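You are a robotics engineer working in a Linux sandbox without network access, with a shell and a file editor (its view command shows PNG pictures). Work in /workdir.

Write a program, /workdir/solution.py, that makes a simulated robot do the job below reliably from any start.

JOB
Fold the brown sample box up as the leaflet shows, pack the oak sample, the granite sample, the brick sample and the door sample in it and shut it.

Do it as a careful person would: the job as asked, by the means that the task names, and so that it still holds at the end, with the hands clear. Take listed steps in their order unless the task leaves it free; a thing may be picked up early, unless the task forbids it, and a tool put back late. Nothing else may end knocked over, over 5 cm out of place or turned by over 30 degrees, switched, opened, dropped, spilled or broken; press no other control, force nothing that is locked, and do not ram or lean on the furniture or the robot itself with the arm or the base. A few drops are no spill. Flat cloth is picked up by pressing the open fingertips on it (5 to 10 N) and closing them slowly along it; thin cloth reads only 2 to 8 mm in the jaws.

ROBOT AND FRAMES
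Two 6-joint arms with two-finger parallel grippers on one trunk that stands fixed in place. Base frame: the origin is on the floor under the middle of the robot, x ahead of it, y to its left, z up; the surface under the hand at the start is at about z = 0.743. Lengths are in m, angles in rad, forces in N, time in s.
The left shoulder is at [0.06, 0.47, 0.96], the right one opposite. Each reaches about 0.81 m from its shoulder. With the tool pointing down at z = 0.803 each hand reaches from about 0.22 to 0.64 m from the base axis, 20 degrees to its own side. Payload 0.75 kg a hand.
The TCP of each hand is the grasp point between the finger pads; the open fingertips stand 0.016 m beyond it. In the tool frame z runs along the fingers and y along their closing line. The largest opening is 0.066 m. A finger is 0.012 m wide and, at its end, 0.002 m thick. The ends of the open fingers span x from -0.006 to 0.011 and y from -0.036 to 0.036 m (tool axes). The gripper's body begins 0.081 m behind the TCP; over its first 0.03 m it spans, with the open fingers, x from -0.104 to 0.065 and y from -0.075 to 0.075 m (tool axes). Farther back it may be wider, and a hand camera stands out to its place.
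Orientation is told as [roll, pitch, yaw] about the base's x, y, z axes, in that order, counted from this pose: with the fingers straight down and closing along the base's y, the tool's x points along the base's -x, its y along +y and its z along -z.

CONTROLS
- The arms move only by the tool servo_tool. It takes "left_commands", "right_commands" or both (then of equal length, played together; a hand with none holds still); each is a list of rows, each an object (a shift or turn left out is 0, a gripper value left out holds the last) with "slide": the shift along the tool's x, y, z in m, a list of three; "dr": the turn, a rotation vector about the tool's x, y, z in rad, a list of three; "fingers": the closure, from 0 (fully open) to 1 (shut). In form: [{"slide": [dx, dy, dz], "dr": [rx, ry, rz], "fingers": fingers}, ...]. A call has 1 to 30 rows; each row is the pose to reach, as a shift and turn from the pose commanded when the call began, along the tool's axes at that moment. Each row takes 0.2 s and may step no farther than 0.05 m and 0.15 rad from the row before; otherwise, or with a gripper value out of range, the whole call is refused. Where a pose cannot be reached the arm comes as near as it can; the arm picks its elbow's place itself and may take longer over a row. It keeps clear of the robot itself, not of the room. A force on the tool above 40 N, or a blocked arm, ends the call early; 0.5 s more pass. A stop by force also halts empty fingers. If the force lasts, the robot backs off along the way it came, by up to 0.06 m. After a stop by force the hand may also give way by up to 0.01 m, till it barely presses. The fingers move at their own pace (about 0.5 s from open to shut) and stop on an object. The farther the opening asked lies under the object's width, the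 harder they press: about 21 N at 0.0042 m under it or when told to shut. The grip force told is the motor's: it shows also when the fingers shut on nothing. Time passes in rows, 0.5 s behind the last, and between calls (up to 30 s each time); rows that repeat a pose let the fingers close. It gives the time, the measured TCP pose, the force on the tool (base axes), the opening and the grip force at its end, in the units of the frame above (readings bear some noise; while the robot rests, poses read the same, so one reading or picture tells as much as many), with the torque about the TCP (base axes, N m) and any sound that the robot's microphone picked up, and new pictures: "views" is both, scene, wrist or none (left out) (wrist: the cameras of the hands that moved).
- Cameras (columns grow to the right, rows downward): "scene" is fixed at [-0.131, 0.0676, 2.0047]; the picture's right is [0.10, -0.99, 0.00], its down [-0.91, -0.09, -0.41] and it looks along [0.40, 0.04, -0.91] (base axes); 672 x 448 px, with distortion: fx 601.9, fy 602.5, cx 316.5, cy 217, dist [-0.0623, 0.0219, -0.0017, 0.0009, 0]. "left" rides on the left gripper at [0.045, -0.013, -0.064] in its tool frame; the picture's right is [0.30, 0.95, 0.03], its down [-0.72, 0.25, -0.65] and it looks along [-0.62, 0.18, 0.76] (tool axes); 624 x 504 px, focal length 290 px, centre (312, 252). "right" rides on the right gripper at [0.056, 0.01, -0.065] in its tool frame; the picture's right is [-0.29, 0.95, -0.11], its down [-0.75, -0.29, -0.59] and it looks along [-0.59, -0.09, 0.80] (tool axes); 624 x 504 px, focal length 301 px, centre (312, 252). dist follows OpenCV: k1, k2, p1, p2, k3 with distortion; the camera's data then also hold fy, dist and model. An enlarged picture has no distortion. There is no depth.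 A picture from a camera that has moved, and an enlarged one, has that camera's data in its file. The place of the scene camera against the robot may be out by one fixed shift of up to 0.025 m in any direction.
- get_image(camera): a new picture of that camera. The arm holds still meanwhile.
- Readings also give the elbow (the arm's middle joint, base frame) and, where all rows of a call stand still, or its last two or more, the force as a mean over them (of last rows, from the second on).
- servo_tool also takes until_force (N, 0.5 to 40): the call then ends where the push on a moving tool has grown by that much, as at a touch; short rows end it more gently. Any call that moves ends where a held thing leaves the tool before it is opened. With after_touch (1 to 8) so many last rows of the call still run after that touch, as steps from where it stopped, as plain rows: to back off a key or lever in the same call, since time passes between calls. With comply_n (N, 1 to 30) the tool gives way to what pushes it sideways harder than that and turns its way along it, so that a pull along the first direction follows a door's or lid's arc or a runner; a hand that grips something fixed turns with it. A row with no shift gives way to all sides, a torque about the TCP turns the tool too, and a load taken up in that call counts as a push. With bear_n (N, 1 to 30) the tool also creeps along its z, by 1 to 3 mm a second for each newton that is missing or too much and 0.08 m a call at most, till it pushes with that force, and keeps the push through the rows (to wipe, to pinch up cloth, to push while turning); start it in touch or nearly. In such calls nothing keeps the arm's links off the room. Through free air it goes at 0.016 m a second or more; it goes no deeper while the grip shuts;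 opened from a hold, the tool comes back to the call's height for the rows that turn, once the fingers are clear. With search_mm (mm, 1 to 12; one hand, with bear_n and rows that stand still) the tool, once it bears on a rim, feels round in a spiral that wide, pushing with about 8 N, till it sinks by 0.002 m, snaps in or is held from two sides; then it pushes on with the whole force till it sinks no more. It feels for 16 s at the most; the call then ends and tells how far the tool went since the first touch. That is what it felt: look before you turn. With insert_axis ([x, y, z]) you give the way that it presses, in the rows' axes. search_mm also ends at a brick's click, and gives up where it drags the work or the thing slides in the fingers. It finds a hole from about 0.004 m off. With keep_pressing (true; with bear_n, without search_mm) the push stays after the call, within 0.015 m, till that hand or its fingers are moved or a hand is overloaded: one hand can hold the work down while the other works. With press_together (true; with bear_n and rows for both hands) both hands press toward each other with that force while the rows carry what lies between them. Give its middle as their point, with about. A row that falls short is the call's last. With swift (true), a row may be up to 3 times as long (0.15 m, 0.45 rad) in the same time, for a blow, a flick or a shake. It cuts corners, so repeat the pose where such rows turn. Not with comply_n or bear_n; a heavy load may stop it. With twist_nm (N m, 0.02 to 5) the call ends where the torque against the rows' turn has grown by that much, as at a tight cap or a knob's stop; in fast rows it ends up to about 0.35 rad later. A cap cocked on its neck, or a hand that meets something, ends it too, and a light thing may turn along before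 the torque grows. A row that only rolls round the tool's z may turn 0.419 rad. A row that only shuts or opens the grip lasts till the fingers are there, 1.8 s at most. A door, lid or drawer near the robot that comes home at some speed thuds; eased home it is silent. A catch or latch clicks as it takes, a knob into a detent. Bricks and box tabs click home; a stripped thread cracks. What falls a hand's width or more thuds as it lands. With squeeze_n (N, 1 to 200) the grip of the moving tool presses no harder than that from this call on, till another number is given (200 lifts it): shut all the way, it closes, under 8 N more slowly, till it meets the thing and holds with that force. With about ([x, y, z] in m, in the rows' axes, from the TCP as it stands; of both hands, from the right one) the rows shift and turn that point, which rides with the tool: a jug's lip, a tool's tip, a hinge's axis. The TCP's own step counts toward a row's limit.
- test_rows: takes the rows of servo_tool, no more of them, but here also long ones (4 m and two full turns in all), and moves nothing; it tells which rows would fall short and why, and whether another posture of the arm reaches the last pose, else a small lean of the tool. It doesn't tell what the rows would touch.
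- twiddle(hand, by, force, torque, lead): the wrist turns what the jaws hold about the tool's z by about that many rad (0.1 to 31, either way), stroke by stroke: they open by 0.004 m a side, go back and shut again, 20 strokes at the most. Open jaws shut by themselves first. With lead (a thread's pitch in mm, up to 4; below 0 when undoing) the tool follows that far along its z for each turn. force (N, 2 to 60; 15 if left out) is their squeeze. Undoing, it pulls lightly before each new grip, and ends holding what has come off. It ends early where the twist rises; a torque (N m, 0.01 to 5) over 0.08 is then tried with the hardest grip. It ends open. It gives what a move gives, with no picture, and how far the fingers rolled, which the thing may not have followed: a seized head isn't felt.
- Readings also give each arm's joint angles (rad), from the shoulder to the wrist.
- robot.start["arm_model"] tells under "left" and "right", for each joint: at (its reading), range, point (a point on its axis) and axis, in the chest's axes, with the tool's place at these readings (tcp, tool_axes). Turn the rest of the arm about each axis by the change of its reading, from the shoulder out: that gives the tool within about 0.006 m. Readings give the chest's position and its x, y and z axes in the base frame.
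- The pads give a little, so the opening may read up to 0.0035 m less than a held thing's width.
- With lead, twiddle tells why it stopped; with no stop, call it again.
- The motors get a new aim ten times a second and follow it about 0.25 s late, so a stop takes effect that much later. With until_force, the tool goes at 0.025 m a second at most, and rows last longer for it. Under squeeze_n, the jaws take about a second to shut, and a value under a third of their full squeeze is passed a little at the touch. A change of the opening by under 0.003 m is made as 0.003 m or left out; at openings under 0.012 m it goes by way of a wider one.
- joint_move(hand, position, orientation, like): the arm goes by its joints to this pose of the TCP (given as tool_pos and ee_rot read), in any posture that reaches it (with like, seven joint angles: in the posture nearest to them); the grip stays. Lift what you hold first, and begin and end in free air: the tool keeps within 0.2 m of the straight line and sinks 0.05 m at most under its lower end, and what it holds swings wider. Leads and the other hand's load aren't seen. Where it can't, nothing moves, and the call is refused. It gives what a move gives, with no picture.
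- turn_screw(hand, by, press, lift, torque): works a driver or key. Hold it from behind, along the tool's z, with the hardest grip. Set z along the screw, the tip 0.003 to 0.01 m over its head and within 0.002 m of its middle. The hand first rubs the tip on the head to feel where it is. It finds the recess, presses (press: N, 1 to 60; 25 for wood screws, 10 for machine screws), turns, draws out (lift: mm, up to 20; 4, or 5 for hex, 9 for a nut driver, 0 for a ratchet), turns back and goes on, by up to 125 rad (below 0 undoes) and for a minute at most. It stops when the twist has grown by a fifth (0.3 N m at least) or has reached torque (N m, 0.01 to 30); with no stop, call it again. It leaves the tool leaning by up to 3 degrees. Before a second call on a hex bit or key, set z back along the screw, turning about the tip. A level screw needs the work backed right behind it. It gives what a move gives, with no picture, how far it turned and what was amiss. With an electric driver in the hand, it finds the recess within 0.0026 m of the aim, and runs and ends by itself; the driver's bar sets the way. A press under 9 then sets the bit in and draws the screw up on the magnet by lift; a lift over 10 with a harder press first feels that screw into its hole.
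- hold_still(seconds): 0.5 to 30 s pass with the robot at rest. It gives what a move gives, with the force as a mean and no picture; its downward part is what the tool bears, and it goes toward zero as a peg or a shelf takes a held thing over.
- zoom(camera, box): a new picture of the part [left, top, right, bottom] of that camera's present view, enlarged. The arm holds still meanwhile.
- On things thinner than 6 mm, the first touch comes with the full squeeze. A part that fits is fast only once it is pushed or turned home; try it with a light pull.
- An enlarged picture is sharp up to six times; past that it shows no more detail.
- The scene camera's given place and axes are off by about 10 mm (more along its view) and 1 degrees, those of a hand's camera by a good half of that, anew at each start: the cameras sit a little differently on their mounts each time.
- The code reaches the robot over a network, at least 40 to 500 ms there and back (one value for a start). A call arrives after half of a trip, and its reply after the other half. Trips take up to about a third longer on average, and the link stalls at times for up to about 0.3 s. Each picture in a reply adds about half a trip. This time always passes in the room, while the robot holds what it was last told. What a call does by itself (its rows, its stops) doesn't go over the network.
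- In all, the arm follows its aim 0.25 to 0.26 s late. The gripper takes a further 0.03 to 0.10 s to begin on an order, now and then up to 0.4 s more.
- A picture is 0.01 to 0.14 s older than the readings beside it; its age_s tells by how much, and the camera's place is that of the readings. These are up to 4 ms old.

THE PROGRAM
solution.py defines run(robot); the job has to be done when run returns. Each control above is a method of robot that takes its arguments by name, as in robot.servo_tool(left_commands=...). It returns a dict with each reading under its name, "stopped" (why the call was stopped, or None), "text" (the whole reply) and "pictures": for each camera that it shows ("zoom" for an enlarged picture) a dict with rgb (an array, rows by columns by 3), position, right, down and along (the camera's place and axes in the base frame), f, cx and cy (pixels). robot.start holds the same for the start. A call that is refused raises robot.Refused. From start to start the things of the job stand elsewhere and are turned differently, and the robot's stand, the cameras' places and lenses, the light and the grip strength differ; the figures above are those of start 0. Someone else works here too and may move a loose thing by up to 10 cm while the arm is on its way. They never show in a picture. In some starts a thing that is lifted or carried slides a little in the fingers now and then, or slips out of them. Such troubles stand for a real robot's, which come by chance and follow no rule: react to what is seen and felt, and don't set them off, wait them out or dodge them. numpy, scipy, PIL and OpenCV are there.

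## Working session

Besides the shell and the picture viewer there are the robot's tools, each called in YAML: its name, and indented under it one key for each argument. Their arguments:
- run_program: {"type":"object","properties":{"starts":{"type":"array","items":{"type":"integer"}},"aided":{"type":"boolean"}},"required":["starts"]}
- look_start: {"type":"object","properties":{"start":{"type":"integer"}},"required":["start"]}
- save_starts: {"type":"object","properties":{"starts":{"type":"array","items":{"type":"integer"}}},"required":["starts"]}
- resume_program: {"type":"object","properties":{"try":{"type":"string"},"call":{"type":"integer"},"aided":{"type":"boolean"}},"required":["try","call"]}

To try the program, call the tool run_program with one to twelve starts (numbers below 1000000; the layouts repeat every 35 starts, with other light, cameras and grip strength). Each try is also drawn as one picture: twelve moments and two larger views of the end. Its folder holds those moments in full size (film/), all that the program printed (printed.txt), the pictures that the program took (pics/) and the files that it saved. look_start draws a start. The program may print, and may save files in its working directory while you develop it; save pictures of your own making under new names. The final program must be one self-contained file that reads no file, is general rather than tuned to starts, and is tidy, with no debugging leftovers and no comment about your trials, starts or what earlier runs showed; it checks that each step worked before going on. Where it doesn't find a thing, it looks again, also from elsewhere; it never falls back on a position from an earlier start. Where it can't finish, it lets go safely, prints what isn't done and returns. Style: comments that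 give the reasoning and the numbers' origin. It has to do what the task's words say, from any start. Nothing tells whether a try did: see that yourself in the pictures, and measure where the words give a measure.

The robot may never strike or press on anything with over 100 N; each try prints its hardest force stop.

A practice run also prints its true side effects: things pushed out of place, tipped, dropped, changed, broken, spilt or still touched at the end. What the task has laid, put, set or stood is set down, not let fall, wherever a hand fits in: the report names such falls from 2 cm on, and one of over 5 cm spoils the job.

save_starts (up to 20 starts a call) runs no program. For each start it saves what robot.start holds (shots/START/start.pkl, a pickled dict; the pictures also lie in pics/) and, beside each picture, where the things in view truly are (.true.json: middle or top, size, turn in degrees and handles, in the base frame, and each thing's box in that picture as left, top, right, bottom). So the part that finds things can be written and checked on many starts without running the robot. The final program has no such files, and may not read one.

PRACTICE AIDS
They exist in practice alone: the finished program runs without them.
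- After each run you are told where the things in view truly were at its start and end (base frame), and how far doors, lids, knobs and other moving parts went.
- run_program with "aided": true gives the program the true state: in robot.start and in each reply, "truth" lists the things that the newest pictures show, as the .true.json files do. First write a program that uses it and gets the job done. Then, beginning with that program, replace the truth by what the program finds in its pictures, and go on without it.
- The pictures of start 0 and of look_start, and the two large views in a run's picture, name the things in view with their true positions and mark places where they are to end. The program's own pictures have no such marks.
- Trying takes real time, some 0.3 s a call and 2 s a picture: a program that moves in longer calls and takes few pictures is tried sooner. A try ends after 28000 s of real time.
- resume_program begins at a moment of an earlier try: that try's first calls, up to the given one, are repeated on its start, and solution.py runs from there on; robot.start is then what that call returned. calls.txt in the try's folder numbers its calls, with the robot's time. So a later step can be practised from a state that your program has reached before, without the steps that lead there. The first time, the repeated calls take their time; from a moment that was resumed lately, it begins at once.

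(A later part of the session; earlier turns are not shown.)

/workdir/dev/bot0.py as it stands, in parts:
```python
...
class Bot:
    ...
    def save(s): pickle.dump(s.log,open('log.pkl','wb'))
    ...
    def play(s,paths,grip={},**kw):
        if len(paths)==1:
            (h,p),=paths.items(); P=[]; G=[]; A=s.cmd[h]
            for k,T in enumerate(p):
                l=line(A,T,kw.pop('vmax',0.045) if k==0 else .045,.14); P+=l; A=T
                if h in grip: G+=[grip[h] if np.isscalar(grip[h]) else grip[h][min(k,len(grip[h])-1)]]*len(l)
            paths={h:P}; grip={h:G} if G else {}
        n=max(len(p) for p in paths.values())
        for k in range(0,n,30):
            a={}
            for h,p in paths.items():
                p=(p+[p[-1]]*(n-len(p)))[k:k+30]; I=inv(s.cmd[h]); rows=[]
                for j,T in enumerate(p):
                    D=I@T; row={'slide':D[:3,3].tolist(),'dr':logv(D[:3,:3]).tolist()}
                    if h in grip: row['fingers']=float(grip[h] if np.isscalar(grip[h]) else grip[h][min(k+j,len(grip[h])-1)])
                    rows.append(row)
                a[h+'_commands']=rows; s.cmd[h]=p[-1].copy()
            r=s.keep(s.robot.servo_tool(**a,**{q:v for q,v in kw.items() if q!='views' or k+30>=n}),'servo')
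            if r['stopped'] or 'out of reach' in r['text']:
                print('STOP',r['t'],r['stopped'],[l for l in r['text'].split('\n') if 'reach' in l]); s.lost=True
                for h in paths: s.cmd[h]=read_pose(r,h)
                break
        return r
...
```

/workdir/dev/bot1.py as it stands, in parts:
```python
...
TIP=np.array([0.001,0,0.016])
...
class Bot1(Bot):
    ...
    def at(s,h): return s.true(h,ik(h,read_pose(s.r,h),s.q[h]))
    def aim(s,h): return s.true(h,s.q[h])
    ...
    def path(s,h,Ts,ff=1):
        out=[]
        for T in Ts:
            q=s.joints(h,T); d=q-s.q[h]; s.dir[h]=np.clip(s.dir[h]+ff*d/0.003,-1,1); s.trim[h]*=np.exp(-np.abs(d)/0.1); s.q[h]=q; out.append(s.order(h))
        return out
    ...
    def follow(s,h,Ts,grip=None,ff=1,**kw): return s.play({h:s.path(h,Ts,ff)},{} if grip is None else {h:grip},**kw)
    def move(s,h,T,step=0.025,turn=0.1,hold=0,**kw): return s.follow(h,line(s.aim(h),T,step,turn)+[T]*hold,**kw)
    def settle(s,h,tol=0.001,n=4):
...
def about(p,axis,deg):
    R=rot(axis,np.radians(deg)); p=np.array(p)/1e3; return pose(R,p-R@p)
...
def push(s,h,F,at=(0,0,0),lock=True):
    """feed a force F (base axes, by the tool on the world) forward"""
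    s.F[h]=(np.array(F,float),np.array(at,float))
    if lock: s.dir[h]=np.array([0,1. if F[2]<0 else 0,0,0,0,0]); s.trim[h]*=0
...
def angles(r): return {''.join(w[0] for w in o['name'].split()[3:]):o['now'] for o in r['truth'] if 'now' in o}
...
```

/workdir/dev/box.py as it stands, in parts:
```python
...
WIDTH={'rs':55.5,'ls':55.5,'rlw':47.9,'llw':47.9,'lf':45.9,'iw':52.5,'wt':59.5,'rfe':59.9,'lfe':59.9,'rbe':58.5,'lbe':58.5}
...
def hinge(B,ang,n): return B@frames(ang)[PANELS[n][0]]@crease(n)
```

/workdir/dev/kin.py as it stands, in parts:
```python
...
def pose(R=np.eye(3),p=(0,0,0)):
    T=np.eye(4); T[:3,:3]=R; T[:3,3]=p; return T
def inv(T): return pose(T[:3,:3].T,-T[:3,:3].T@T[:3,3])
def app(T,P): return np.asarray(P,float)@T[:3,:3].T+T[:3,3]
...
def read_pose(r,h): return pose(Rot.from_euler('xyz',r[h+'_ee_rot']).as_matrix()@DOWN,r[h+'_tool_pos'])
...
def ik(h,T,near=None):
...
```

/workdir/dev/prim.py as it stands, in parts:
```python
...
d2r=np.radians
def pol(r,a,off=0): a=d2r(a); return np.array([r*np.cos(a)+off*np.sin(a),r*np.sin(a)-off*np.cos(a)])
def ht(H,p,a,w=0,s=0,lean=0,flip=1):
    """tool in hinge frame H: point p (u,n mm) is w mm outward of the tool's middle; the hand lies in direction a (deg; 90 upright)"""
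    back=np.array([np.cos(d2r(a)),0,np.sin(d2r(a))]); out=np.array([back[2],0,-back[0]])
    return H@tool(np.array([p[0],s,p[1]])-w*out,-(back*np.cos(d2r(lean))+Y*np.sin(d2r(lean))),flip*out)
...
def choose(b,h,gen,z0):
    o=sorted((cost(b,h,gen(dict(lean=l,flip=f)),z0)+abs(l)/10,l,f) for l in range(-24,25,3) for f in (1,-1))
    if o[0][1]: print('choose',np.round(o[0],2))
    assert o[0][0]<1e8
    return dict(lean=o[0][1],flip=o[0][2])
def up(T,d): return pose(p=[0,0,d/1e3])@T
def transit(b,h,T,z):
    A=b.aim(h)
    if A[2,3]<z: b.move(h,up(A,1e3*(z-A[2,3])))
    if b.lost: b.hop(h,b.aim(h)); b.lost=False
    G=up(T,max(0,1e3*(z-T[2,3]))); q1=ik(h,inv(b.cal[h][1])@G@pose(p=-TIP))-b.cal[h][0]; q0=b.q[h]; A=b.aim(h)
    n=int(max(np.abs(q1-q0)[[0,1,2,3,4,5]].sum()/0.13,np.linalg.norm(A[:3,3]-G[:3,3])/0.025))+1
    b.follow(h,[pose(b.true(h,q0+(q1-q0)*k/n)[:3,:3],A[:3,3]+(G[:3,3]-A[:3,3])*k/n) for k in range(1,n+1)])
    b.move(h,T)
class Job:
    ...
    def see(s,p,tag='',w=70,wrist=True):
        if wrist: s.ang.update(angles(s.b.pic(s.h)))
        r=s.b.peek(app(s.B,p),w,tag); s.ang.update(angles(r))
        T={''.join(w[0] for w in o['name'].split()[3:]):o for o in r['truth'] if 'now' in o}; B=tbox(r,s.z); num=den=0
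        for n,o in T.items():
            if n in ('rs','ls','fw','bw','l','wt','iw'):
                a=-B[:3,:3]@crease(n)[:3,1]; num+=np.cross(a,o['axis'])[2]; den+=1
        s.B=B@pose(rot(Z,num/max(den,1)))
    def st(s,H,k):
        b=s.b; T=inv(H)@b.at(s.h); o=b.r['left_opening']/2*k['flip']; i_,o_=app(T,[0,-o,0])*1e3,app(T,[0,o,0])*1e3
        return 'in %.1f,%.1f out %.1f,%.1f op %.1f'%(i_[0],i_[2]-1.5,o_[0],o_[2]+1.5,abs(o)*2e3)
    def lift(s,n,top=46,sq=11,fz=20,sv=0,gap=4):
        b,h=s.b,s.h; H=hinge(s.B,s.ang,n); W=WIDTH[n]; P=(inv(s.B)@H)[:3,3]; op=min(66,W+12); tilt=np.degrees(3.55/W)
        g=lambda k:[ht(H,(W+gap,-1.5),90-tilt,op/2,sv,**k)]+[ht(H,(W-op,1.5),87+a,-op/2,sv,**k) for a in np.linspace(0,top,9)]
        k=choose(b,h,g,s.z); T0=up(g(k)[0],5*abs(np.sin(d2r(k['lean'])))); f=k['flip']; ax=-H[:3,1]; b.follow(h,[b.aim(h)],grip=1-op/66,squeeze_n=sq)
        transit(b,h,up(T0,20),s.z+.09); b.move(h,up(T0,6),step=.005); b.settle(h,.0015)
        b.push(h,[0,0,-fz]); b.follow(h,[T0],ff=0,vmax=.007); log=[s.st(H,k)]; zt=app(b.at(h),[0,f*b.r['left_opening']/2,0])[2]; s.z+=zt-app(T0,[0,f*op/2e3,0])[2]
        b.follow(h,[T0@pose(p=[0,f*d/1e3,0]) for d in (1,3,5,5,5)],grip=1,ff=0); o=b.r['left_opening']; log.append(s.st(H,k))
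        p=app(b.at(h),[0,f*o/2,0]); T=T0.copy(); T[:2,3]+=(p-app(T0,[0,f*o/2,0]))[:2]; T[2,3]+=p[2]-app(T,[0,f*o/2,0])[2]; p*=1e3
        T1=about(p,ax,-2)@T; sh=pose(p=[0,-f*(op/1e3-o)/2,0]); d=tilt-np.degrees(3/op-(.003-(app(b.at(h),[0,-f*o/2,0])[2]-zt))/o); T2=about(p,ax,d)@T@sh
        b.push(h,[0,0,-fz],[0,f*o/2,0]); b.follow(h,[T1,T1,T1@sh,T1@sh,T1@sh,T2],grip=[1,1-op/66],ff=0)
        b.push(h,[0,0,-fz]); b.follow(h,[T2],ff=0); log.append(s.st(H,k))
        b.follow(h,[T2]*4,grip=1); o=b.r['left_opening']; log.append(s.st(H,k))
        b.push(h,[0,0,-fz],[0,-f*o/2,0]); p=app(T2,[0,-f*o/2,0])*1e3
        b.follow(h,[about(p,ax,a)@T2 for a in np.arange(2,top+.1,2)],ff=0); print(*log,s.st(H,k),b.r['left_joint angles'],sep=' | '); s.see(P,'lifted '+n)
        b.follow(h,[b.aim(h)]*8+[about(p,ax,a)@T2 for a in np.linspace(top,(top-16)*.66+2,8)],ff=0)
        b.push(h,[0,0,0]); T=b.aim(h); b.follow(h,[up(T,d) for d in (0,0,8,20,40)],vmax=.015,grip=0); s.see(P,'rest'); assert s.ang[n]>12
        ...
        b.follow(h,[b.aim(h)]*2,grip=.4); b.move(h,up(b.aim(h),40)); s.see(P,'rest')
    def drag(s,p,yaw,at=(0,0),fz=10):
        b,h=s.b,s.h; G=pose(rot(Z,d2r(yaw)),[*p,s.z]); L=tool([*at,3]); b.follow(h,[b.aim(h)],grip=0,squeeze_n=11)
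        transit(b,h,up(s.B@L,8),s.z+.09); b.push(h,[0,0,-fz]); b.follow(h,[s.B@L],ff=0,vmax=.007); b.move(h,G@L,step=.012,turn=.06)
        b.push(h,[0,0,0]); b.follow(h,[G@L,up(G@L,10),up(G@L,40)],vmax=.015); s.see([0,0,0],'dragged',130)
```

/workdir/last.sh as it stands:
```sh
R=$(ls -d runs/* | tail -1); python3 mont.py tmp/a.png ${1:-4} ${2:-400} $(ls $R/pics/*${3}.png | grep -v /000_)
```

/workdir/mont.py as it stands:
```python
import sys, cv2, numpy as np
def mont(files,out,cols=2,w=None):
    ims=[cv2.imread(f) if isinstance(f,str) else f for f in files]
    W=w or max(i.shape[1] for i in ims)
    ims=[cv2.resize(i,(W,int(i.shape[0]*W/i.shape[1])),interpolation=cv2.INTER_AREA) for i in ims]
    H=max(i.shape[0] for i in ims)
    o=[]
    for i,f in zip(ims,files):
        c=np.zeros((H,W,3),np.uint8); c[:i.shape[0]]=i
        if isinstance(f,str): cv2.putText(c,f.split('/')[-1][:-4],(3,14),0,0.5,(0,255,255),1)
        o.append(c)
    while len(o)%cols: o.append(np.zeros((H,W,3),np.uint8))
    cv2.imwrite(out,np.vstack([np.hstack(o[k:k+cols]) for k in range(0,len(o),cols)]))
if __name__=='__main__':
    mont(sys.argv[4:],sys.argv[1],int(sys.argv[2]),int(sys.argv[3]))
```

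resume_program:
  try: "013_start11"
  call: 127
  aided: true

```text
start 11: the program ran to its end; ended at 374 s after 117 calls; force stops 0; side effects: none; picture: runs/017_start11/film.png
truly, at the start (base frame, m): brown sample box middle [0.407, 0.134, 0.733], turned 0.0 degrees; oak sample middle [0.626, -0.083, 0.742], turned 39.0 degrees; brown sample box inside top [0.407, 0.135, 0.734], turned 0.0 degrees; granite sample middle [0.425, -0.229, 0.742], turned -29.0 degrees; brick sample middle [0.386, -0.139, 0.741], turned -52.0 degrees; door sample middle [0.524, -0.229, 0.74], turned -112.0 degrees; brown sample box back wall middle [0.406, 0.243, 0.733], turned to -0.0 degrees (shut 90.0, open 0.0); brown sample box left side middle [0.282, 0.133, 0.733], turned to 0.0 degrees (shut 90.0, open 0.0); brown sample box left back ear middle [0.282, 0.241, 0.733], turned to 0.0 degrees (shut 90.0, open 0.0); brown sample box front wall middle [0.407, 0.024, 0.733], turned to -0.0 degrees (shut 90.0, open 0.0); brown sample box right side middle [0.531, 0.134, 0.733], turned to 0.0 degrees (shut 90.0, open 0.0); brown sample box right back ear middle [0.53, 0.241, 0.733], turned to 0.0 degrees (shut 90.0, open 0.0); brown sample box wall top middle [0.407, -0.007, 0.733], turned to -0.0 degrees (shut 90.0, open 0.0); brown sample box left front ear middle [0.283, 0.026, 0.733], turned to -0.0 degrees (shut 90.0, open 0.0); brown sample box lid middle [0.406, 0.347, 0.733], turned to 0.0 degrees (shut 90.0, open 0.0); brown sample box right front ear middle [0.531, 0.026, 0.733], turned to -0.0 degrees (shut 90.0, open 0.0)
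truly, at the end (base frame, m): brown sample box middle [0.42, 0.171, 0.733], turned 7.0 degrees; oak sample middle [0.626, -0.083, 0.742], turned 39.0 degrees; brown sample box inside top [0.42, 0.172, 0.734], turned 7.0 degrees; granite sample middle [0.425, -0.229, 0.742], turned -29.0 degrees; brick sample middle [0.386, -0.139, 0.741], turned -52.0 degrees; door sample middle [0.524, -0.229, 0.74], turned -112.0 degrees; brown sample box right lid wing middle [0.505, 0.4, 0.737], turned to 12.6 degrees (shut 90.0, open 0.0); brown sample box right back ear middle [0.507, 0.29, 0.76], turned to -1.2 degrees (shut 90.0, open 0.0); brown sample box lid middle [0.394, 0.382, 0.733], turned to 0.0 degrees (shut 90.0, open 0.0); brown sample box lid flap middle [0.381, 0.481, 0.733], turned to 0.8 degrees (shut 90.0, open 0.0); brown sample box back wall middle [0.407, 0.279, 0.733], turned to -0.0 degrees (shut 90.0, open 0.0); brown sample box right side middle [0.52, 0.183, 0.76], turned to 82.2 degrees (shut 90.0, open 0.0); brown sample box left lid wing middle [0.281, 0.371, 0.733], turned to 0.4 degrees (shut 90.0, open 0.0); brown sample box left back ear middle [0.284, 0.262, 0.733], turned to 0.7 degrees (shut 90.0, open 0.0); leaflet middle [0.785, 0.219, 0.864], turned -104.0 degrees; brown sample box left side middle [0.297, 0.155, 0.733], turned to 0.8 degrees (shut 90.0, open 0.0)
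truly, parts that move: brown sample box back wall turns from 90 (shut) to 0 (open) degrees: -0 at the start, -0 to -0 on the way, -0 at the end; brown sample box left side turns from 90 (shut) to 0 (open) degrees: 0 at the start, 0 to 0.8 on the way, 0.8 at the end; brown sample box left back ear turns from 90 (shut) to 0 (open) degrees: 0 at the start, 0 to 0.7 on the way, 0.7 at the end; brown sample box front wall turns from 90 (shut) to 0 (open) degrees: -0 at the start, -0 to 0.4 on the way, 0.4 at the end; brown sample box right side turns from 90 (shut) to 0 (open) degrees: 0 at the start, 0 to 82.5 on the way, 82.2 at the end; brown sample box right back ear turns from 90 (shut) to 0 (open) degrees: 0 at the start, -1.3 to 0 on the way, -1.2 at the end; brown sample box wall top turns from 90 (shut) to 0 (open) degrees: -0 at the start, -0 to 0.6 on the way, 0.6 at the end; brown sample box left front ear turns from 90 (shut) to 0 (open) degrees: -0 at the start, -0 to -0 on the way, -0 at the end
5 11.2 in 2.7,0.9 out 49.0,5.2 op 46.4 tip in flap 48.8 -4.4 9.6
    9 15.1 in 2.4,0.8 out 48.3,8.1 op 46.1 tip in flap 48.3 -4.7 8.8
    13 19.2 in 2.7,1.2 out 48.1,11.7 op 46.1 tip in flap 48.8 -4.7 9.4
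    17 22.8 in 2.6,1.4 out 47.2,14.6 op 45.8 tip in flap 48.6 -4.7 8.8
49 281.5 rest [0.422, 0.17, 0.733] 7.0 0 {'rlw': 7.8, 'rs': 82.3} ([2.9, 0.4, -3.1], 0.0661, 0.0)
59 | -10 | 11 | in -8.6,2.4 out 50.2,1.4 op 58.9 | in 6.6,1.2 out 50.0,1.5 op 43.5 | in -7.1,1.4 out 51.7,1.5 op 58.9 | in -7.2,1.2 out 51.6,1.5 op 58.9 | in -4.8,0.9 out 51.1,1.5 op 56.0
    0 7.3 in -4.7,0.7 out 51.3,1.5 op 56.0 tip in flap 50.9 -5.1 9.2
    2 9.2 in -5.0,0.8 out 51.0,3.0 op 56.0 tip in flap 50.6 -5.2 8.3
    5 13.4 in -4.9,0.8 out 50.8,6.2 op 55.7 tip in flap 50.5 -5.7 10.1
    9 17.7 in -4.8,1.1 out 50.3,9.9 op 55.4 tip in flap 50.5 -5.8 9.6
    13 23.0 in -4.8,1.1 out 49.4,13.9 op 55.1 tip in flap 50.3 -6.4 9.8
    17 27.8 in -5.0,1.2 out 47.8,17.6 op 54.5 tip in flap 49.8 -6.5 9.7
74 314.9 rest [0.422, 0.17, 0.733] 7.0 0 {'rlw': 10.9, 'rs': 82.3} ([1.0, -0.7, -3.2], 0.0661, 0.2)
51 | -10 | 11 | in -6.8,2.0 out 51.9,1.2 op 58.9 | in 7.3,1.1 out 51.6,1.5 op 44.4 | in 2.0,1.4 out 51.8,1.2 op 49.9 | in 2.5,1.2 out 51.7,1.1 op 49.3 | in 6.1,0.6 out 51.6,1.3 op 45.5
    0 10.9 in 6.4,0.6 out 51.5,1.4 op 45.2 tip in flap 50.6 -8.4 10.1
    2 12.6 in 6.4,0.7 out 51.5,2.8 op 45.2 tip in flap 50.6 -8.5 9.2
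    5 15.7 in 6.2,1.0 out 51.1,5.5 op 44.9 tip in flap 50.3 -8.5 9.5
    9 19.7 in 6.5,1.2 out 51.2,8.7 op 44.9 tip in flap 50.6 -9.0 9.2
    13 23.5 in 6.3,1.3 out 50.4,11.6 op 44.7 tip in flap 50.3 -9.3 9.1
    17 27.8 in 6.0,1.3 out 49.5,14.8 op 44.7 tip in flap 50.0 -9.8 9.8
94 340.7 rest [0.421, 0.17, 0.733] 7.0 0 {'rlw': 11.4, 'rs': 82.3} ([0.6, -0.6, -2.9], 0.0658, 0.0)
59 | -10 | 6 | in -7.8,2.7 out 50.0,1.4 op 58.0 | in 6.0,1.1 out 49.7,1.5 op 43.8 | in -7.3,1.3 out 50.3,1.3 op 57.7 | in -7.2,0.9 out 50.4,1.2 op 57.7 | in -6.1,0.7 out 50.3,1.3 op 56.5
    0 11.3 in -6.1,0.7 out 50.3,1.3 op 56.5 tip in flap 49.3 -8.5 6.0
    2 13.2 in -6.2,0.8 out 50.3,3.1 op 56.5 tip in flap 49.3 -8.4 5.3
    5 16.6 in -6.2,0.7 out 50.1,5.7 op 56.3 tip in flap 49.2 -8.8 4.9
    9 21.2 in -6.2,0.9 out 49.5,9.8 op 56.0 tip in flap 49.2 -8.6 3.7
    13 25.1 in -6.4,1.2 out 48.2,14.0 op 55.4 tip in flap 48.9 -7.6 6.7
    17 29.9 in -6.2,1.2 out 47.2,17.4 op 55.1 tip in flap 48.9 -8.2 5.8
117 373.5 rest [0.42, 0.171, 0.733] 7.0 0 {'rlw': 12.6, 'rs': 82.2} ([0.6, 0.4, -3.5], 0.0661, 0.0)
```

```bash
cd /workdir && head -22 runs/017_start11/printed.txt; sh last.sh 4 400 zoom
```

```text
2 214.4 start [0.424, 0.171, 0.733] 7.0 0 {'rs': 82.5} ([0.5, -0.6, -2.3], 0.0333, 0.1)
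settle 3 [ 2.2 -3.1 -0.8]
59 | 0 | 11 | in -5.2,1.6 out 53.0,1.0 op 58.3 | in 6.3,0.9 out 52.3,1.2 op 46.1 | in -5.4,1.6 out 53.3,1.2 op 58.9 | in -5.3,1.3 out 53.2,1.1 op 58.6 | in -1.6,0.6 out 53.2,1.1 op 54.8
    0 0.4 in -1.6,0.5 out 53.1,1.2 op 54.8 tip in flap 53.1 0.8 9.6
    2 2.3 in -1.5,0.6 out 53.3,2.8 op 54.8 tip in flap 53.3 0.6 9.1
    5 6.2 in -1.6,0.7 out 52.9,6.0 op 54.5 tip in flap 53.1 0.2 9.7
    9 10.7 in -1.8,0.8 out 52.4,9.6 op 54.5 tip in flap 53.0 -0.2 8.9
    13 15.5 in -1.7,1.2 out 51.4,13.7 op 53.9 tip in flap 52.8 -0.5 8.8
    17 20.2 in -1.9,1.2 out 50.4,17.4 op 53.9 tip in flap 52.8 -0.9 9.7
28 250.6 rest [0.424, 0.172, 0.733] 6.0 0 {'rlw': 6.5, 'rs': 82.4} ([-0.8, -0.8, -1.8], 0.0661, 0.0)
51 | 0 | 11 | in -8.6,2.2 out 49.5,0.7 op 58.3 | in 5.9,0.8 out 49.0,0.9 op 43.2 | in -0.9,1.3 out 49.5,1.0 op 50.5 | in -0.4,1.1 out 49.4,1.0 op 49.9 | in 2.8,0.7 out 49.4,1.2 op 46.7
    0 6.4 in 2.8,0.6 out 49.4,1.2 op 46.7 tip in flap 49.1 -4.3 8.9
    2 8.2 in 2.6,0.5 out 49.0,2.6 op 46.4 tip in flap 48.6 -4.4 9.7
    5 11.2 in 2.7,0.9 out 49.0,5.2 op 46.4 tip in flap 48.8 -4.4 9.6
    9 15.1 in 2.4,0.8 out 48.3,8.1 op 46.1 tip in flap 48.3 -4.7 8.8
    13 19.2 in 2.7,1.2 out 48.1,11.7 op 46.1 tip in flap 48.8 -4.7 9.4
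    17 22.8 in 2.6,1.4 out 47.2,14.6 op 45.8 tip in flap 48.6 -4.7 8.8
49 281.5 rest [0.422, 0.17, 0.733] 7.0 0 {'rlw': 7.8, 'rs': 82.3} ([2.9, 0.4, -3.1], 0.0661, 0.0)
59 | -10 | 11 | in -8.6,2.4 out 50.2,1.4 op 58.9 | in 6.6,1.2 out 50.0,1.5 op 43.5 | in -7.1,1.4 out 51.7,1.5 op 58.9 | in -7.2,1.2 out 51.6,1.5 op 58.9 | in -4.8,0.9 out 51.1,1.5 op 56.0
    0 7.3 in -4.7,0.7 out 51.3,1.5 op 56.0 tip in flap 50.9 -5.1 9.2
    2 9.2 in -5.0,0.8 out 51.0,3.0 op 56.0 tip in flap 50.6 -5.2 8.3
    5 13.4 in -4.9,0.8 out 50.8,6.2 op 55.7 tip in flap 50.5 -5.7 10.1
```

View /workdir/tmp/a.png

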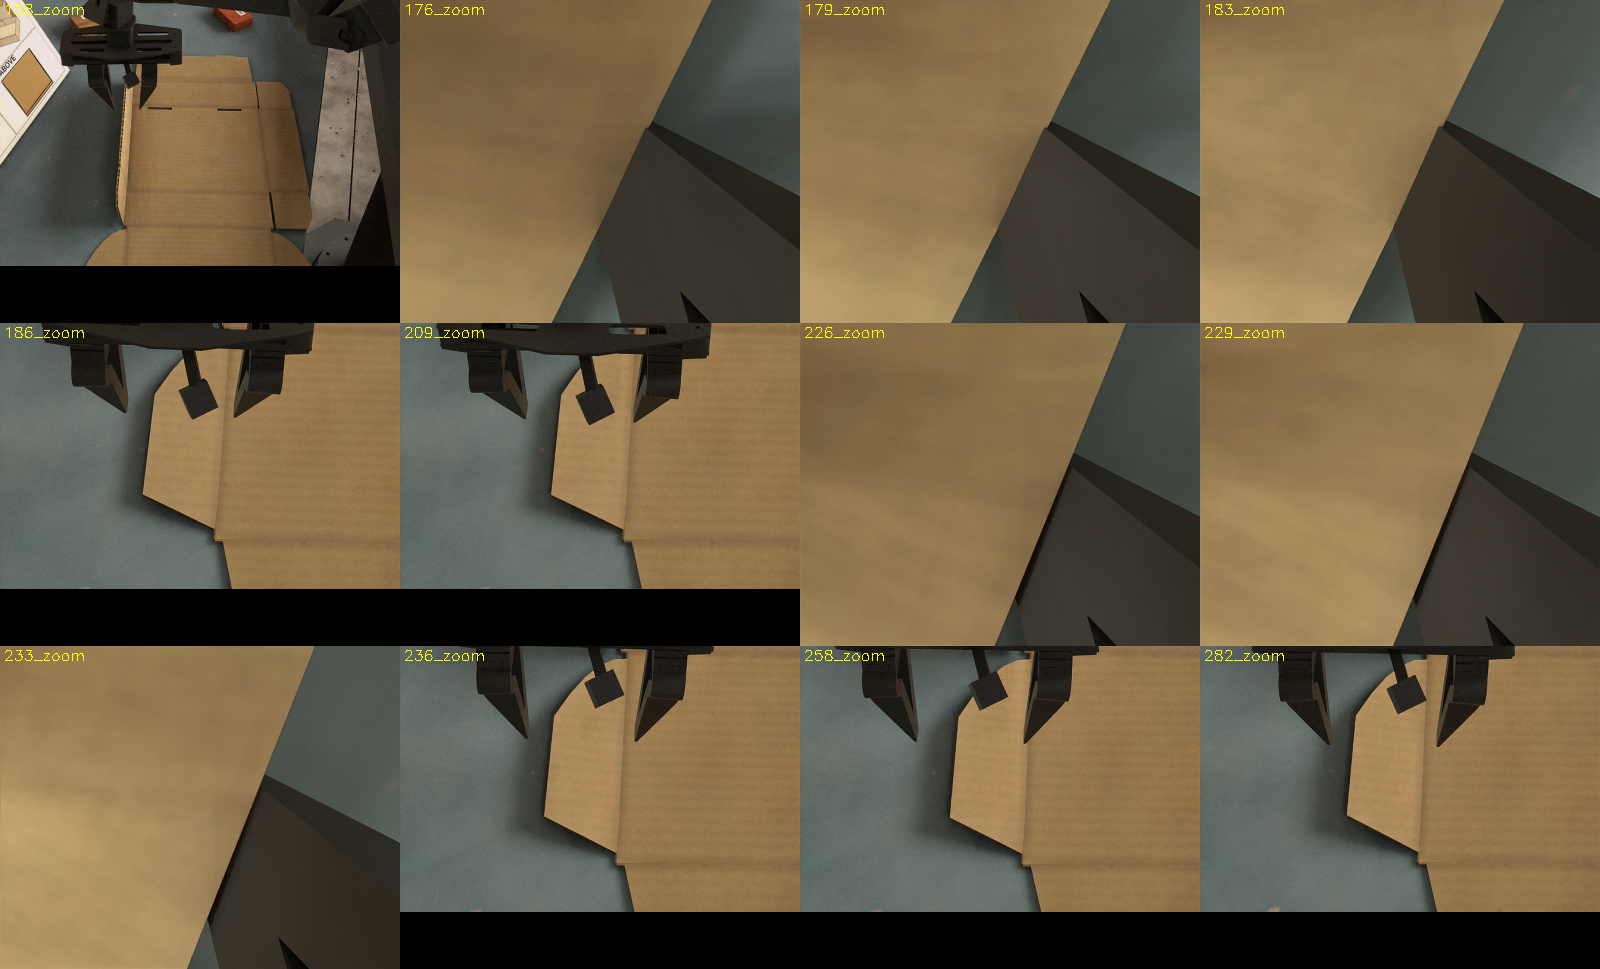

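```bash
cd /workdir && tail -1 runs/017_start11/calls.txt; cat > solution.py <<'E'
import sys; sys.path.insert(0,'/workdir/dev')
from prim import *
def pull(s,n,tilt,sq=21,fz=10,sv=0,gap=3,top=90,lean=0):
        b,h=s.b,s.h; H=hinge(s.B,{},n); W=WIDTH[n]; P=(inv(s.B)@H)[:3,3]; op=min(66,W+10); th=s.ang[n]; depth=W*np.sin(d2r(th))+1
        aa=np.linspace(th,top,25); ws=np.minimum(W,3+(depth+2)/np.tan(d2r(aa+tilt)))
        g=lambda k:[ht(H,(W+gap,-1.5),90-tilt,op/2,sv,**k)]+[ht(H,pol(W,a,1.5)-[0,depth],90-tilt,w/2,sv,**k) for a,w in zip(aa,ws)]
        k=choose(b,h,g,s.z); k['lean']=lean; Ts=g(k); T0=Ts[0]; b.follow(h,[b.aim(h)],grip=1-op/66,squeeze_n=sq)
        transit(b,h,up(T0,30),s.z+.09); b.move(h,up(T0,8+depth),step=.005); b.settle(h,.0015); b.move(h,up(T0,5),step=.004)
        b.push(h,[0,0,-fz]); b.follow(h,[T0],ff=0,vmax=.007); print(n,s.st(H,k))
        b.follow(h,[Ts[1]]*5,grip=1,ff=0); print('  ',s.st(H,k),b.r['left_grasp_force'])
        b.push(h,[0,0,0]); b.follow(h,[Ts[1]],ff=0,vmax=.003,views='wrist'); print('  ',angles(b.r).get(n),s.st(H,k),b.r['left_grasp_force'])
        for i in range(2,26,6): 
            b.follow(h,Ts[i:i+6],ff=.3,views='wrist'); print('  ',angles(b.r).get(n),s.st(H,k),b.r['left_grasp_force'])
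        return H,k,W-depth,P
def let(s,P):
        b,h=s.b,s.h; b.follow(h,[b.aim(h)]*3,grip=.3); b.move(h,up(b.aim(h),40)); s.see(P,'rest')
def run(robot):
    j=Job(robot); b,h=j.b,j.h
    try:
        j.z+=.001; j.B[2,3]=j.z
        H,k,r,P=pull(j,'rlw',3)
        b.follow(h,[ht(H,pol(r,a),a,0,0,**k) for a in range(90,116,3)]); j.see(P,'turned')
        b.follow(h,[b.aim(h)]*3,grip=1,squeeze_n=3)
        for a in range(125,176,10): b.follow(h,[ht(H,pol(r,t),115,0,0,**k) for t in (a-5,a)]); j.see(P,'pressed %d'%a,wrist=False)
        b.follow(h,[ht(H,pol(r,a),np.clip(a,90,115),0,0,**k) for a in range(175,75,-5)]); let(j,P)
        H,k,r,P=pull(j,'lf',4,top=50); let(j,P)
        H,k,r,P=pull(j,'llw',4,top=50,sq=200); let(j,P)
    finally: j.b.save()
E
```

```text
244 373.6 s zoom
```

resume_program:
  try: "017_start11"
  call: 243
  aided: true

```text
start 11: the program ran to its end; ended at 469 s after 73 calls; force stops 1, the hardest at 40 N; side effects: none; picture: runs/018_start11/film.png
truly, at the start (base frame, m): brown sample box middle [0.407, 0.134, 0.733], turned 0.0 degrees; oak sample middle [0.626, -0.083, 0.742], turned 39.0 degrees; brown sample box inside top [0.407, 0.135, 0.734], turned 0.0 degrees; granite sample middle [0.425, -0.229, 0.742], turned -29.0 degrees; brick sample middle [0.386, -0.139, 0.741], turned -52.0 degrees; door sample middle [0.524, -0.229, 0.74], turned -112.0 degrees; brown sample box back wall middle [0.406, 0.243, 0.733], turned to -0.0 degrees (shut 90.0, open 0.0); brown sample box left side middle [0.282, 0.133, 0.733], turned to 0.0 degrees (shut 90.0, open 0.0); brown sample box left back ear middle [0.282, 0.241, 0.733], turned to 0.0 degrees (shut 90.0, open 0.0); brown sample box front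 wall middle [0.407, 0.024, 0.733], turned to -0.0 degrees (shut 90.0, open 0.0); brown sample box right side middle [0.531, 0.134, 0.733], turned to 0.0 degrees (shut 90.0, open 0.0); brown sample box right back ear middle [0.53, 0.241, 0.733], turned to 0.0 degrees (shut 90.0, open 0.0); brown sample box wall top middle [0.407, -0.007, 0.733], turned to -0.0 degrees (shut 90.0, open 0.0); brown sample box left front ear middle [0.283, 0.026, 0.733], turned to -0.0 degrees (shut 90.0, open 0.0); brown sample box lid middle [0.406, 0.347, 0.733], turned to 0.0 degrees (shut 90.0, open 0.0); brown sample box right front ear middle [0.531, 0.026, 0.733], turned to -0.0 degrees (shut 90.0, open 0.0)
truly, at the end (base frame, m): brown sample box middle [0.433, 0.156, 0.733], turned 3.0 degrees; oak sample middle [0.626, -0.083, 0.742], turned 39.0 degrees; brown sample box inside top [0.433, 0.158, 0.734], turned 3.0 degrees; granite sample middle [0.425, -0.229, 0.742], turned -29.0 degrees; brick sample middle [0.386, -0.139, 0.741], turned -52.0 degrees; door sample middle [0.524, -0.229, 0.74], turned -112.0 degrees; brown sample box left lid wing middle [0.307, 0.365, 0.733], turned to -0.0 degrees (shut 90.0, open 0.0); brown sample box left back ear middle [0.303, 0.256, 0.733], turned to 0.6 degrees (shut 90.0, open 0.0); brown sample box lid middle [0.421, 0.369, 0.733], turned to -0.0 degrees (shut 90.0, open 0.0); brown sample box lid flap middle [0.415, 0.468, 0.733], turned to 0.2 degrees (shut 90.0, open 0.0); brown sample box back wall middle [0.427, 0.265, 0.733], turned to 0.0 degrees (shut 90.0, open 0.0); brown sample box left side middle [0.309, 0.148, 0.733], turned to 0.9 degrees (shut 90.0, open 0.0); brown sample box right lid wing middle [0.522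, 0.378, 0.751], turned to 61.9 degrees (shut 90.0, open 0.0); brown sample box right back ear middle [0.528, 0.269, 0.76], turned to -1.2 degrees (shut 90.0, open 0.0); brown sample box right side middle [0.534, 0.162, 0.76], turned to 81.7 degrees (shut 90.0, open 0.0); brown sample box left front ear middle [0.316, 0.041, 0.733], turned to 0.6 degrees (shut 90.0, open 0.0)
truly, parts that move: brown sample box back wall turns from 90 (shut) to 0 (open) degrees: -0 at the start, -0.2 to 0.4 on the way, 0 at the end; brown sample box left side turns from 90 (shut) to 0 (open) degrees: 0 at the start, 0 to 1.1 on the way, 0.9 at the end; brown sample box left back ear turns from 90 (shut) to 0 (open) degrees: 0 at the start, 0 to 0.7 on the way, 0.6 at the end; brown sample box front wall turns from 90 (shut) to 0 (open) degrees: -0 at the start, -0 to 0.4 on the way, 0.4 at the end; brown sample box right side turns from 90 (shut) to 0 (open) degrees: 0 at the start, 0 to 82.5 on the way, 81.7 at the end; brown sample box right back ear turns from 90 (shut) to 0 (open) degrees: 0 at the start, -1.3 to 0 on the way, -1.2 at the end; brown sample box wall top turns from 90 (shut) to 0 (open) degrees: -0 at the start, -0 to 0.6 on the way, 0.6 at the end; brown sample box left front ear turns from 90 (shut) to 0 (open) degrees: -0 at the start, -0 to 0.6 on the way, 0.6 at the end
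2 373.5 start [0.42, 0.171, 0.733] 7.0 0 {'rlw': 12.6, 'rs': 82.2} ([0.5, -0.3, -2.4], 0.0661, 0.1)
rlw in -8.4,0.8 out 48.9,0.5 op 57.4
   in 2.1,-0.0 out 44.4,0.7 op 42.3 19.9
STOP 389.2 stopped in row 7 (left hand): the held thing left the tool; the commanded pose is now the measured one []
   22.3 in 13.0,5.7 out 41.7,7.5 op 28.7 14.3
   41.1 in 28.9,18.4 out 43.0,20.9 op 14.2 17.7
   64.1 in 25.3,29.9 out 31.7,32.6 op 6.4 17.9
   76.3 in 15.5,37.8 out 19.0,40.7 op 3.5 17.5
   83.1 in 2.8,41.0 out 5.1,43.9 op 2.3 19.1
20 399.6 turned [0.426, 0.171, 0.736] 8.0 1 {'rlw': 111.2, 'rs': 82.1} ([4.6, 0.0, -2.7], 0.0023, 18.8)
23 402.7 pressed 125 [0.415, 0.168, 0.733] 9.0 0 {'rlw': 99.1, 'rs': 82.1} ([4.6, 0.1, -1.4], 0.0055, 5.2)
25 404.1 pressed 135 [0.415, 0.168, 0.733] 9.0 0 {'rlw': 103.7, 'rs': 82.1} ([0.6, 1.2, 3.2], 0.0049, 3.8)
27 405.4 pressed 145 [0.414, 0.168, 0.733] 9.0 0 {'rlw': 106.9, 'rs': 82.1} ([1.3, -0.7, 3.9], 0.0046, 2.5)
29 406.6 pressed 155 [0.411, 0.167, 0.733] 10.0 0 {'rlw': 108.5, 'rs': 82.1} ([0.8, 0.3, 3.3], 0.0046, 2.1)
31 407.8 pressed 165 [0.41, 0.166, 0.733] 11.0 0 {'rlw': 109.2, 'rs': 82.1} ([1.4, -0.3, 3.5], 0.0046, 3.1)
33 409.2 pressed 175 [0.407, 0.165, 0.733] 11.0 0 {'rlw': 109.4, 'rs': 82.1} ([-0.4, 0.6, 3.0], 0.0046, 3.0)
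38 416.5 rest [0.42, 0.177, 0.733] 6.0 0 {'rlw': 62.2, 'rs': 81.9} ([-0.4, 0.0, -3.3], 0.0461, 0.0)
lf in -6.5,0.8 out 49.4,0.1 op 56.0
   in 7.2,-0.4 out 47.7,-0.1 op 40.6 19.0
   -0.0 in 16.2,0.4 out 38.4,2.0 op 22.3 6.7
   -0.0 in 38.1,5.9 out 38.1,8.9 op 0.0 25.8
   -0.0 in 39.6,15.0 out 39.6,18.0 op 0.0 25.9
   -0.0 in 35.3,22.6 out 35.3,25.6 op 0.0 25.7
   -0.0 in 28.5,29.9 out 28.5,32.9 op 0.0 25.6
56 443.0 rest [0.423, 0.16, 0.733] 6.0 0 {'rlw': 62.1, 'rs': 81.9} ([-0.4, 0.9, -2.8], 0.0467, 0.0)
choose [ 0.37  3.   -1.  ]
llw in -3.9,-0.1 out 53.1,-0.7 op 57.1
   in 10.0,-0.1 out 39.2,0.9 op 29.3 33.5
STOP 458.0 stopped in row 3 (left hand): the force on the tool passed its limit at 40 N (the readings are from after the stop); the commanded pose is now the measured one []
   -0.0 in 23.6,0.1 out 27.7,2.9 op 4.1 0.4
   -0.0 in 36.0,8.0 out 40.1,10.7 op 4.1 0.0
   -0.0 in 37.8,17.7 out 41.9,20.4 op 4.1 0.1
   -0.0 in 31.0,27.3 out 35.1,30.0 op 4.1 0.2
   -0.0 in 24.3,34.9 out 28.4,37.6 op 4.1 0.0
73 468.2 rest [0.433, 0.156, 0.733] 3.0 0 {'rlw': 61.9, 'rs': 81.7} ([-0.2, 0.8, -3.5], 0.0458, 0.0)
```

```bash
cd /workdir && python3 - <<'E'
s=open('dev/bot0.py').read()
s=s.replace("""            if r['stopped'] or""","""            if 'held thing left' in (r['stopped'] or ''):
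                import re; done=min(n-1,k+int(re.search(r'row (\\d+)',r['stopped'])[1])); print('(left the tool)')
                for h in paths: s.cmd[h]=read_pose(r,h)
                return s.play({h:p[done:] for h,p in paths.items()},{h:g[done:] for h,g in grip.items()},**kw)
            if r['stopped'] or""")
open('dev/bot0.py','w').write(s)
s=open('dev/prim.py').read()
a=s.index("    def lift("); b=s.index("    def drag(")
s=s[:a]+'''    def lift(s,n,top=28,sq=11,fz=18,sv=0,gap=4,a1=140,cycles=1):
        b,h=s.b,s.h; H=hinge(s.B,s.ang,n); W=WIDTH[n]; P=(inv(s.B)@H)[:3,3]; op=min(66,W+12); tilt=np.degrees(3.4/W)
        g=lambda k:[ht(H,(W+gap,-1.5),90-tilt,op/2,sv,0,k['flip'])]+[ht(H,pol(W-10,a),a,0,sv,**k) for a in np.linspace(90,a1,12)]
        k=choose(b,h,g,s.z); T0=g(k)[0]; f=k['flip']; ax=-H[:3,1]; b.follow(h,[b.aim(h)],grip=1-op/66,squeeze_n=sq)
        tip=lambda side,T=None:app(b.at(h) if T is None else T,[0,side*f*b.r['left_opening']/2,0])
        transit(b,h,up(T0,20),s.z+.09); b.move(h,up(T0,6),step=.005); b.settle(h,.0015)
        b.push(h,[0,0,-fz]); b.follow(h,[T0],ff=0,vmax=.007); log=[s.st(H,k)]; zt=tip(1)[2]
        b.follow(h,[T0@pose(p=[0,f*d/1e3,0]) for d in (1,3,4,4,4)],grip=1,ff=0); o=b.r['left_opening']; log.append(s.st(H,k))
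        p=tip(1); T=pose(p=p-tip(1,T0))@T0; p*=1e3
        if o*1e3<W-2:
            o2=W+6; T1=about(p,ax,-2)@T; sh=pose(p=[0,-f*(o2/1e3-o)/2,0]); d=tilt-np.degrees(3/o2-(.003-(tip(-1)[2]-zt))/o); T=about(p,ax,d)@T@sh
            b.push(h,[0,0,-fz],[0,f*o/2,0]); b.follow(h,[T1,T1,T1@sh,T1@sh,T1@sh,T],grip=[1,1-o2/66],ff=0)
            b.push(h,[0,0,-fz]); b.follow(h,[T]*6,grip=[1-o2/66]*2+[1],ff=0); o=b.r['left_opening']; log.append(s.st(H,k))
        b.push(h,[0,0,-fz],[0,-f*o/2,0]); p=tip(-1,T)*1e3; R=lambda a:about(p,ax,a)@T
        while ik(h,inv(b.cal[h][1])@R(top)@pose(p=-TIP))[4]<.2 or abs(ik(h,inv(b.cal[h][1])@R(top)@pose(p=-TIP))[3])>1.2: top-=1
        o3=min(.066,o+.007); sh=pose(p=[0,f*(o3-o)/2,0])
        for c in range(cycles+(top<25)):
            b.follow(h,[R(a) for a in np.linspace(2,top,12)]+[R(top)]*8+[R(a) for a in np.linspace(top,8,5)],ff=0); log.append(s.st(H,k))
            b.follow(h,[R(8),R(8)@sh,R(6)@sh,R(3)@sh,R(0)@sh,R(0)@sh,R(0),R(0),R(0)],grip=[1-o3/.066]*5+[1],ff=0); log.append(s.st(H,k))
        print(top,*log,sep=' | ')
        H=pose(p=H[:3,0]*((tip(1)-H[:3,3])@H[:3,0]-W*.98e-3)+Z*(zt-s.z))@H
        th=11; depth=W*np.sin(d2r(th)); aa=np.linspace(th,90,25); ws=np.minimum(W,3+(depth+2)/np.tan(d2r(aa+3)))
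        Ts=[ht(H,pol(W,a,1.5)-[0,depth],87,w/2,sv,k['lean']*min(1,i/12),f) for i,(a,w) in enumerate(zip(aa,ws))]
        b.push(h,[0,0,-8]); b.follow(h,[Ts[0]]*2,ff=0,squeeze_n=20)
        b.push(h,[0,0,0]); b.follow(h,Ts,ff=.3,vmax=.004); print(s.st(H,k)); s.see(P,'pulled',wrist=False)
        s.held=H,k,W-depth,P,sv
    def over(s,a1=140,top=140,fz=4,hold=20):
        b,h=s.b,s.h; H,k,r,P,sv=s.held; Ts=[ht(H,pol(r,a),a,0,sv,**k) for a in np.linspace(90,a1,18)]
        b.push(h,[0,0,-fz],lock=False); b.follow(h,Ts); s.see(P,'turned',wrist=False)
        if top>a1:
            w=13; T=lambda a:ht(H,pol(r,a,1.5),min(a1,max(a,90)),w/2,sv,**k)
            b.follow(h,[ht(H,pol(r,a),a1,0,sv,**k) for a in (a1+4,a1+8)]); s.see(P,'pressed',wrist=False)
            b.follow(h,[T(a1+8)]*3,grip=1-w/66); s.see(P,'opened',wrist=False)
            for a in range(a1+15,top+1,10): b.follow(h,[T(a-5),T(a)]); s.see(P,'pressed',wrist=False)
            b.push(h,[0,0,0],lock=False); b.follow(h,[T(a) for a in np.linspace(top,70,24)])
        else: b.follow(h,Ts[-1:]*hold+Ts[::-1]+[ht(H,pol(r,80),85,0,sv,**k)]); b.push(h,[0,0,0],lock=False)
        b.follow(h,[b.aim(h)]*2,grip=.4); b.move(h,up(b.aim(h),40)); s.see(P,'rest')
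'''+s[b:]
s=s.replace("def drag(s,p,yaw,at=(0,0),fz=10)","def drag(s,p,yaw,at=(0,0),fz=4)")
open('dev/prim.py','w').write(s)
E
cat > solution.py <<'E'
import sys; sys.path.insert(0,'/workdir/dev')
from prim import *
def run(robot):
    j=Job(robot); b,h=j.b,j.h
    try:
        j.drag((.405,.21),0)
        j.lift('llw'); j.over(top=175)
        j.lift('ls'); j.over(top=165)
        j.lift('rs'); j.over()
    finally: j.b.save()
E
```

```text
(no output)
```

run_program:
  starts: [11]
  aided: true

```text
start 11: the program ran to its end; ended at 159 s after 97 calls; force stops 1, the hardest at 55 N; side effects: none; picture: runs/019_start11/film.png
truly, at the start (base frame, m): brown sample box middle [0.407, 0.134, 0.733], turned 0.0 degrees; oak sample middle [0.626, -0.083, 0.742], turned 39.0 degrees; brown sample box inside top [0.407, 0.135, 0.734], turned 0.0 degrees; granite sample middle [0.425, -0.229, 0.742], turned -29.0 degrees; brick sample middle [0.386, -0.139, 0.741], turned -52.0 degrees; door sample middle [0.524, -0.229, 0.74], turned -112.0 degrees; brown sample box back wall middle [0.406, 0.243, 0.733], turned to -0.0 degrees (shut 90.0, open 0.0); brown sample box left side middle [0.282, 0.133, 0.733], turned to 0.0 degrees (shut 90.0, open 0.0); brown sample box left back ear middle [0.282, 0.241, 0.733], turned to 0.0 degrees (shut 90.0, open 0.0); brown sample box front wall middle [0.407, 0.024, 0.733], turned to -0.0 degrees (shut 90.0, open 0.0); brown sample box right side middle [0.531, 0.134, 0.733], turned to 0.0 degrees (shut 90.0, open 0.0); brown sample box right back ear middle [0.53, 0.241, 0.733], turned to 0.0 degrees (shut 90.0, open 0.0); brown sample box wall top middle [0.407, -0.007, 0.733], turned to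 -0.0 degrees (shut 90.0, open 0.0); brown sample box left front ear middle [0.283, 0.026, 0.733], turned to -0.0 degrees (shut 90.0, open 0.0); brown sample box lid middle [0.406, 0.347, 0.733], turned to 0.0 degrees (shut 90.0, open 0.0); brown sample box right front ear middle [0.531, 0.026, 0.733], turned to -0.0 degrees (shut 90.0, open 0.0)
truly, at the end (base frame, m): brown sample box middle [0.372, 0.158, 0.733], turned -1.0 degrees; oak sample middle [0.626, -0.083, 0.742], turned 39.0 degrees; brown sample box inside top [0.372, 0.159, 0.734], turned -1.0 degrees; granite sample middle [0.425, -0.229, 0.742], turned -29.0 degrees; brick sample middle [0.386, -0.139, 0.741], turned -52.0 degrees; door sample middle [0.524, -0.229, 0.74], turned -112.0 degrees; brown sample box right side middle [0.496, 0.155, 0.738], turned to 11.1 degrees (shut 90.0, open 0.0); brown sample box right front ear middle [0.493, 0.047, 0.738], turned to 0.5 degrees (shut 90.0, open 0.0); brown sample box right back ear middle [0.498, 0.262, 0.738], turned to 0.3 degrees (shut 90.0, open 0.0); brown sample box back wall middle [0.375, 0.267, 0.733], turned to -0.0 degrees (shut 90.0, open 0.0); brown sample box front wall middle [0.37, 0.048, 0.733], turned to -0.0 degrees (shut 90.0, open 0.0); brown sample box wall top middle [0.369, 0.017, 0.733], turned to -0.0 degrees (shut 90.0, open 0.0); brown sample box inner wall middle [0.369, -0.013, 0.733], turned to 0.0 degrees (shut 90.0, open 0.0); brown sample box right lid wing middle [0.49, 0.372, 0.733], turned to 0.0 degrees (shut 90.0, open 0.0); brown sample box left side middle [0.248, 0.16, 0.733], turned to 0.0 degrees (shut 90.0, open 0.0); brown sample box lid middle [0.377, 0.371, 0.733], turned to 0.0 degrees (shut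 90.0, open 0.0)
truly, parts that move: brown sample box back wall turns from 90 (shut) to 0 (open) degrees: -0 at the start, -0 to -0 on the way, -0 at the end; brown sample box left side turns from 90 (shut) to 0 (open) degrees: 0 at the start, 0 to 0.2 on the way, 0 at the end; brown sample box left back ear turns from 90 (shut) to 0 (open) degrees: 0 at the start, 0 to 1.1 on the way, 1 at the end; brown sample box front wall turns from 90 (shut) to 0 (open) degrees: -0 at the start, -0.1 to 0.1 on the way, -0 at the end; brown sample box right side turns from 90 (shut) to 0 (open) degrees: 0 at the start, -0.1 to 11.1 on the way, 11.1 at the end; brown sample box right back ear turns from 90 (shut) to 0 (open) degrees: 0 at the start, 0 to 0.3 on the way, 0.3 at the end; brown sample box wall top turns from 90 (shut) to 0 (open) degrees: -0 at the start, -0 to -0 on the way, -0 at the end; brown sample box left front ear turns from 90 (shut) to 0 (open) degrees: -0 at the start, -0 to 0.8 on the way, 0.7 at the end
ach, approached as far as the arm can: row 1 (row 1: the arm would meet the robot's body; short by 0.033 m and 0.017 rad)"]
STOP 73.2 None ["left hand out of reach, approached as far as the arm can: row 1 (row 1: the arm would meet the robot's body; short by 0.044 m and 0.017 rad)"]
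settle 3 [-1.  -0.3  8.6]
STOP 74.0 None ["left hand out of reach, approached as far as the arm can: row 1 (row 1: the arm would meet the robot's body; short by 0.006 m and 0.017 rad)"]
STOP 74.8 None ["left hand out of reach, approached as far as the arm can: row 1 (row 1: the arm would meet the robot's body; short by 0.026 m and 0.035 rad)"]
STOP 75.7 None ["left hand out of reach, approached as far as the arm can: row 1 (row 1: the arm would meet the robot's body; short by 0.015 m and 0.07 rad)"]
STOP 77.5 None ["left hand out of reach, approached as far as the arm can: row 6 (row 6: the arm would meet the robot's body; short by 0.004 m and 0.07 rad)"]
28 | in -5.5,15.7 out 60.5,14.5 op 66.1 | in 0.5,14.2 out 56.4,13.8 op 56.0 | in 7.1,13.4 out 49.3,13.8 op 42.3 | in 8.3,0.5 out 71.5,6.7 op 63.2
STOP 78.4 None ["left hand out of reach, approached as far as the arm can: row 1 (row 1: the arm would meet the robot's body; short by 0.012 m and 0.087 rad)"]
STOP 80.2 None ["left hand out of reach, approached as far as the arm can: row 6 (row 6: the arm would meet the robot's body; short by 0.005 m and 0.017 rad)"]
in -3.9,0.0 out 59.2,0.7 op 63.2
59 80.2 pulled [0.381, 0.156, 0.733] -1.0 0 {'llw': 10.0} ([1.5, -4.0, -2.5], 0.0632, 0.2)
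61 84.9 turned [0.381, 0.156, 0.733] -1.0 0 {} ([-4.4, 3.5, 1.8], 0.0632, 0.1)
63 86.1 pressed [0.381, 0.156, 0.733] -1.0 0 {} ([-5.3, 3.7, 2.0], 0.0632, 0.0)
65 87.5 opened [0.381, 0.156, 0.733] -1.0 0 {} ([-3.9, 3.0, 1.8], 0.0336, 0.0)
67 89.3 pressed [0.381, 0.156, 0.733] -1.0 0 {} ([-4.6, 2.8, 1.3], 0.0122, 0.1)
69 90.5 pressed [0.381, 0.156, 0.733] -1.0 0 {} ([-4.6, 2.9, 1.4], 0.0122, 0.0)
74 98.4 rest [0.381, 0.156, 0.733] -1.0 0 {'llw': 10.0} ([0.6, -0.5, -2.5], 0.0391, 0.0)
28 | in -6.0,1.0 out 58.9,0.2 op 65.0 | in 7.8,0.1 out 58.5,0.5 op 50.8 | in -1.4,-0.1 out 58.9,0.3 op 60.3 | in -0.3,0.3 out 58.0,9.4 op 58.6 | in -0.1,-0.0 out 58.1,0.4 op 58.3
in 0.2,43.3 out 0.2,46.3 op 0.0
89 142.6 pulled [0.372, 0.158, 0.733] -1.0 0 {'rs': 11.1} ([7.1, -3.9, -2.4], 0.0, 14.8)
91 147.0 turned [0.372, 0.158, 0.733] -1.0 0 {'rs': 11.1} ([0.5, -0.6, 1.0], 0.0, 15.6)
97 158.3 rest [0.372, 0.158, 0.733] -1.0 0 {'rs': 11.1} ([0.3, -0.3, -2.4], 0.04, 0.0)
```

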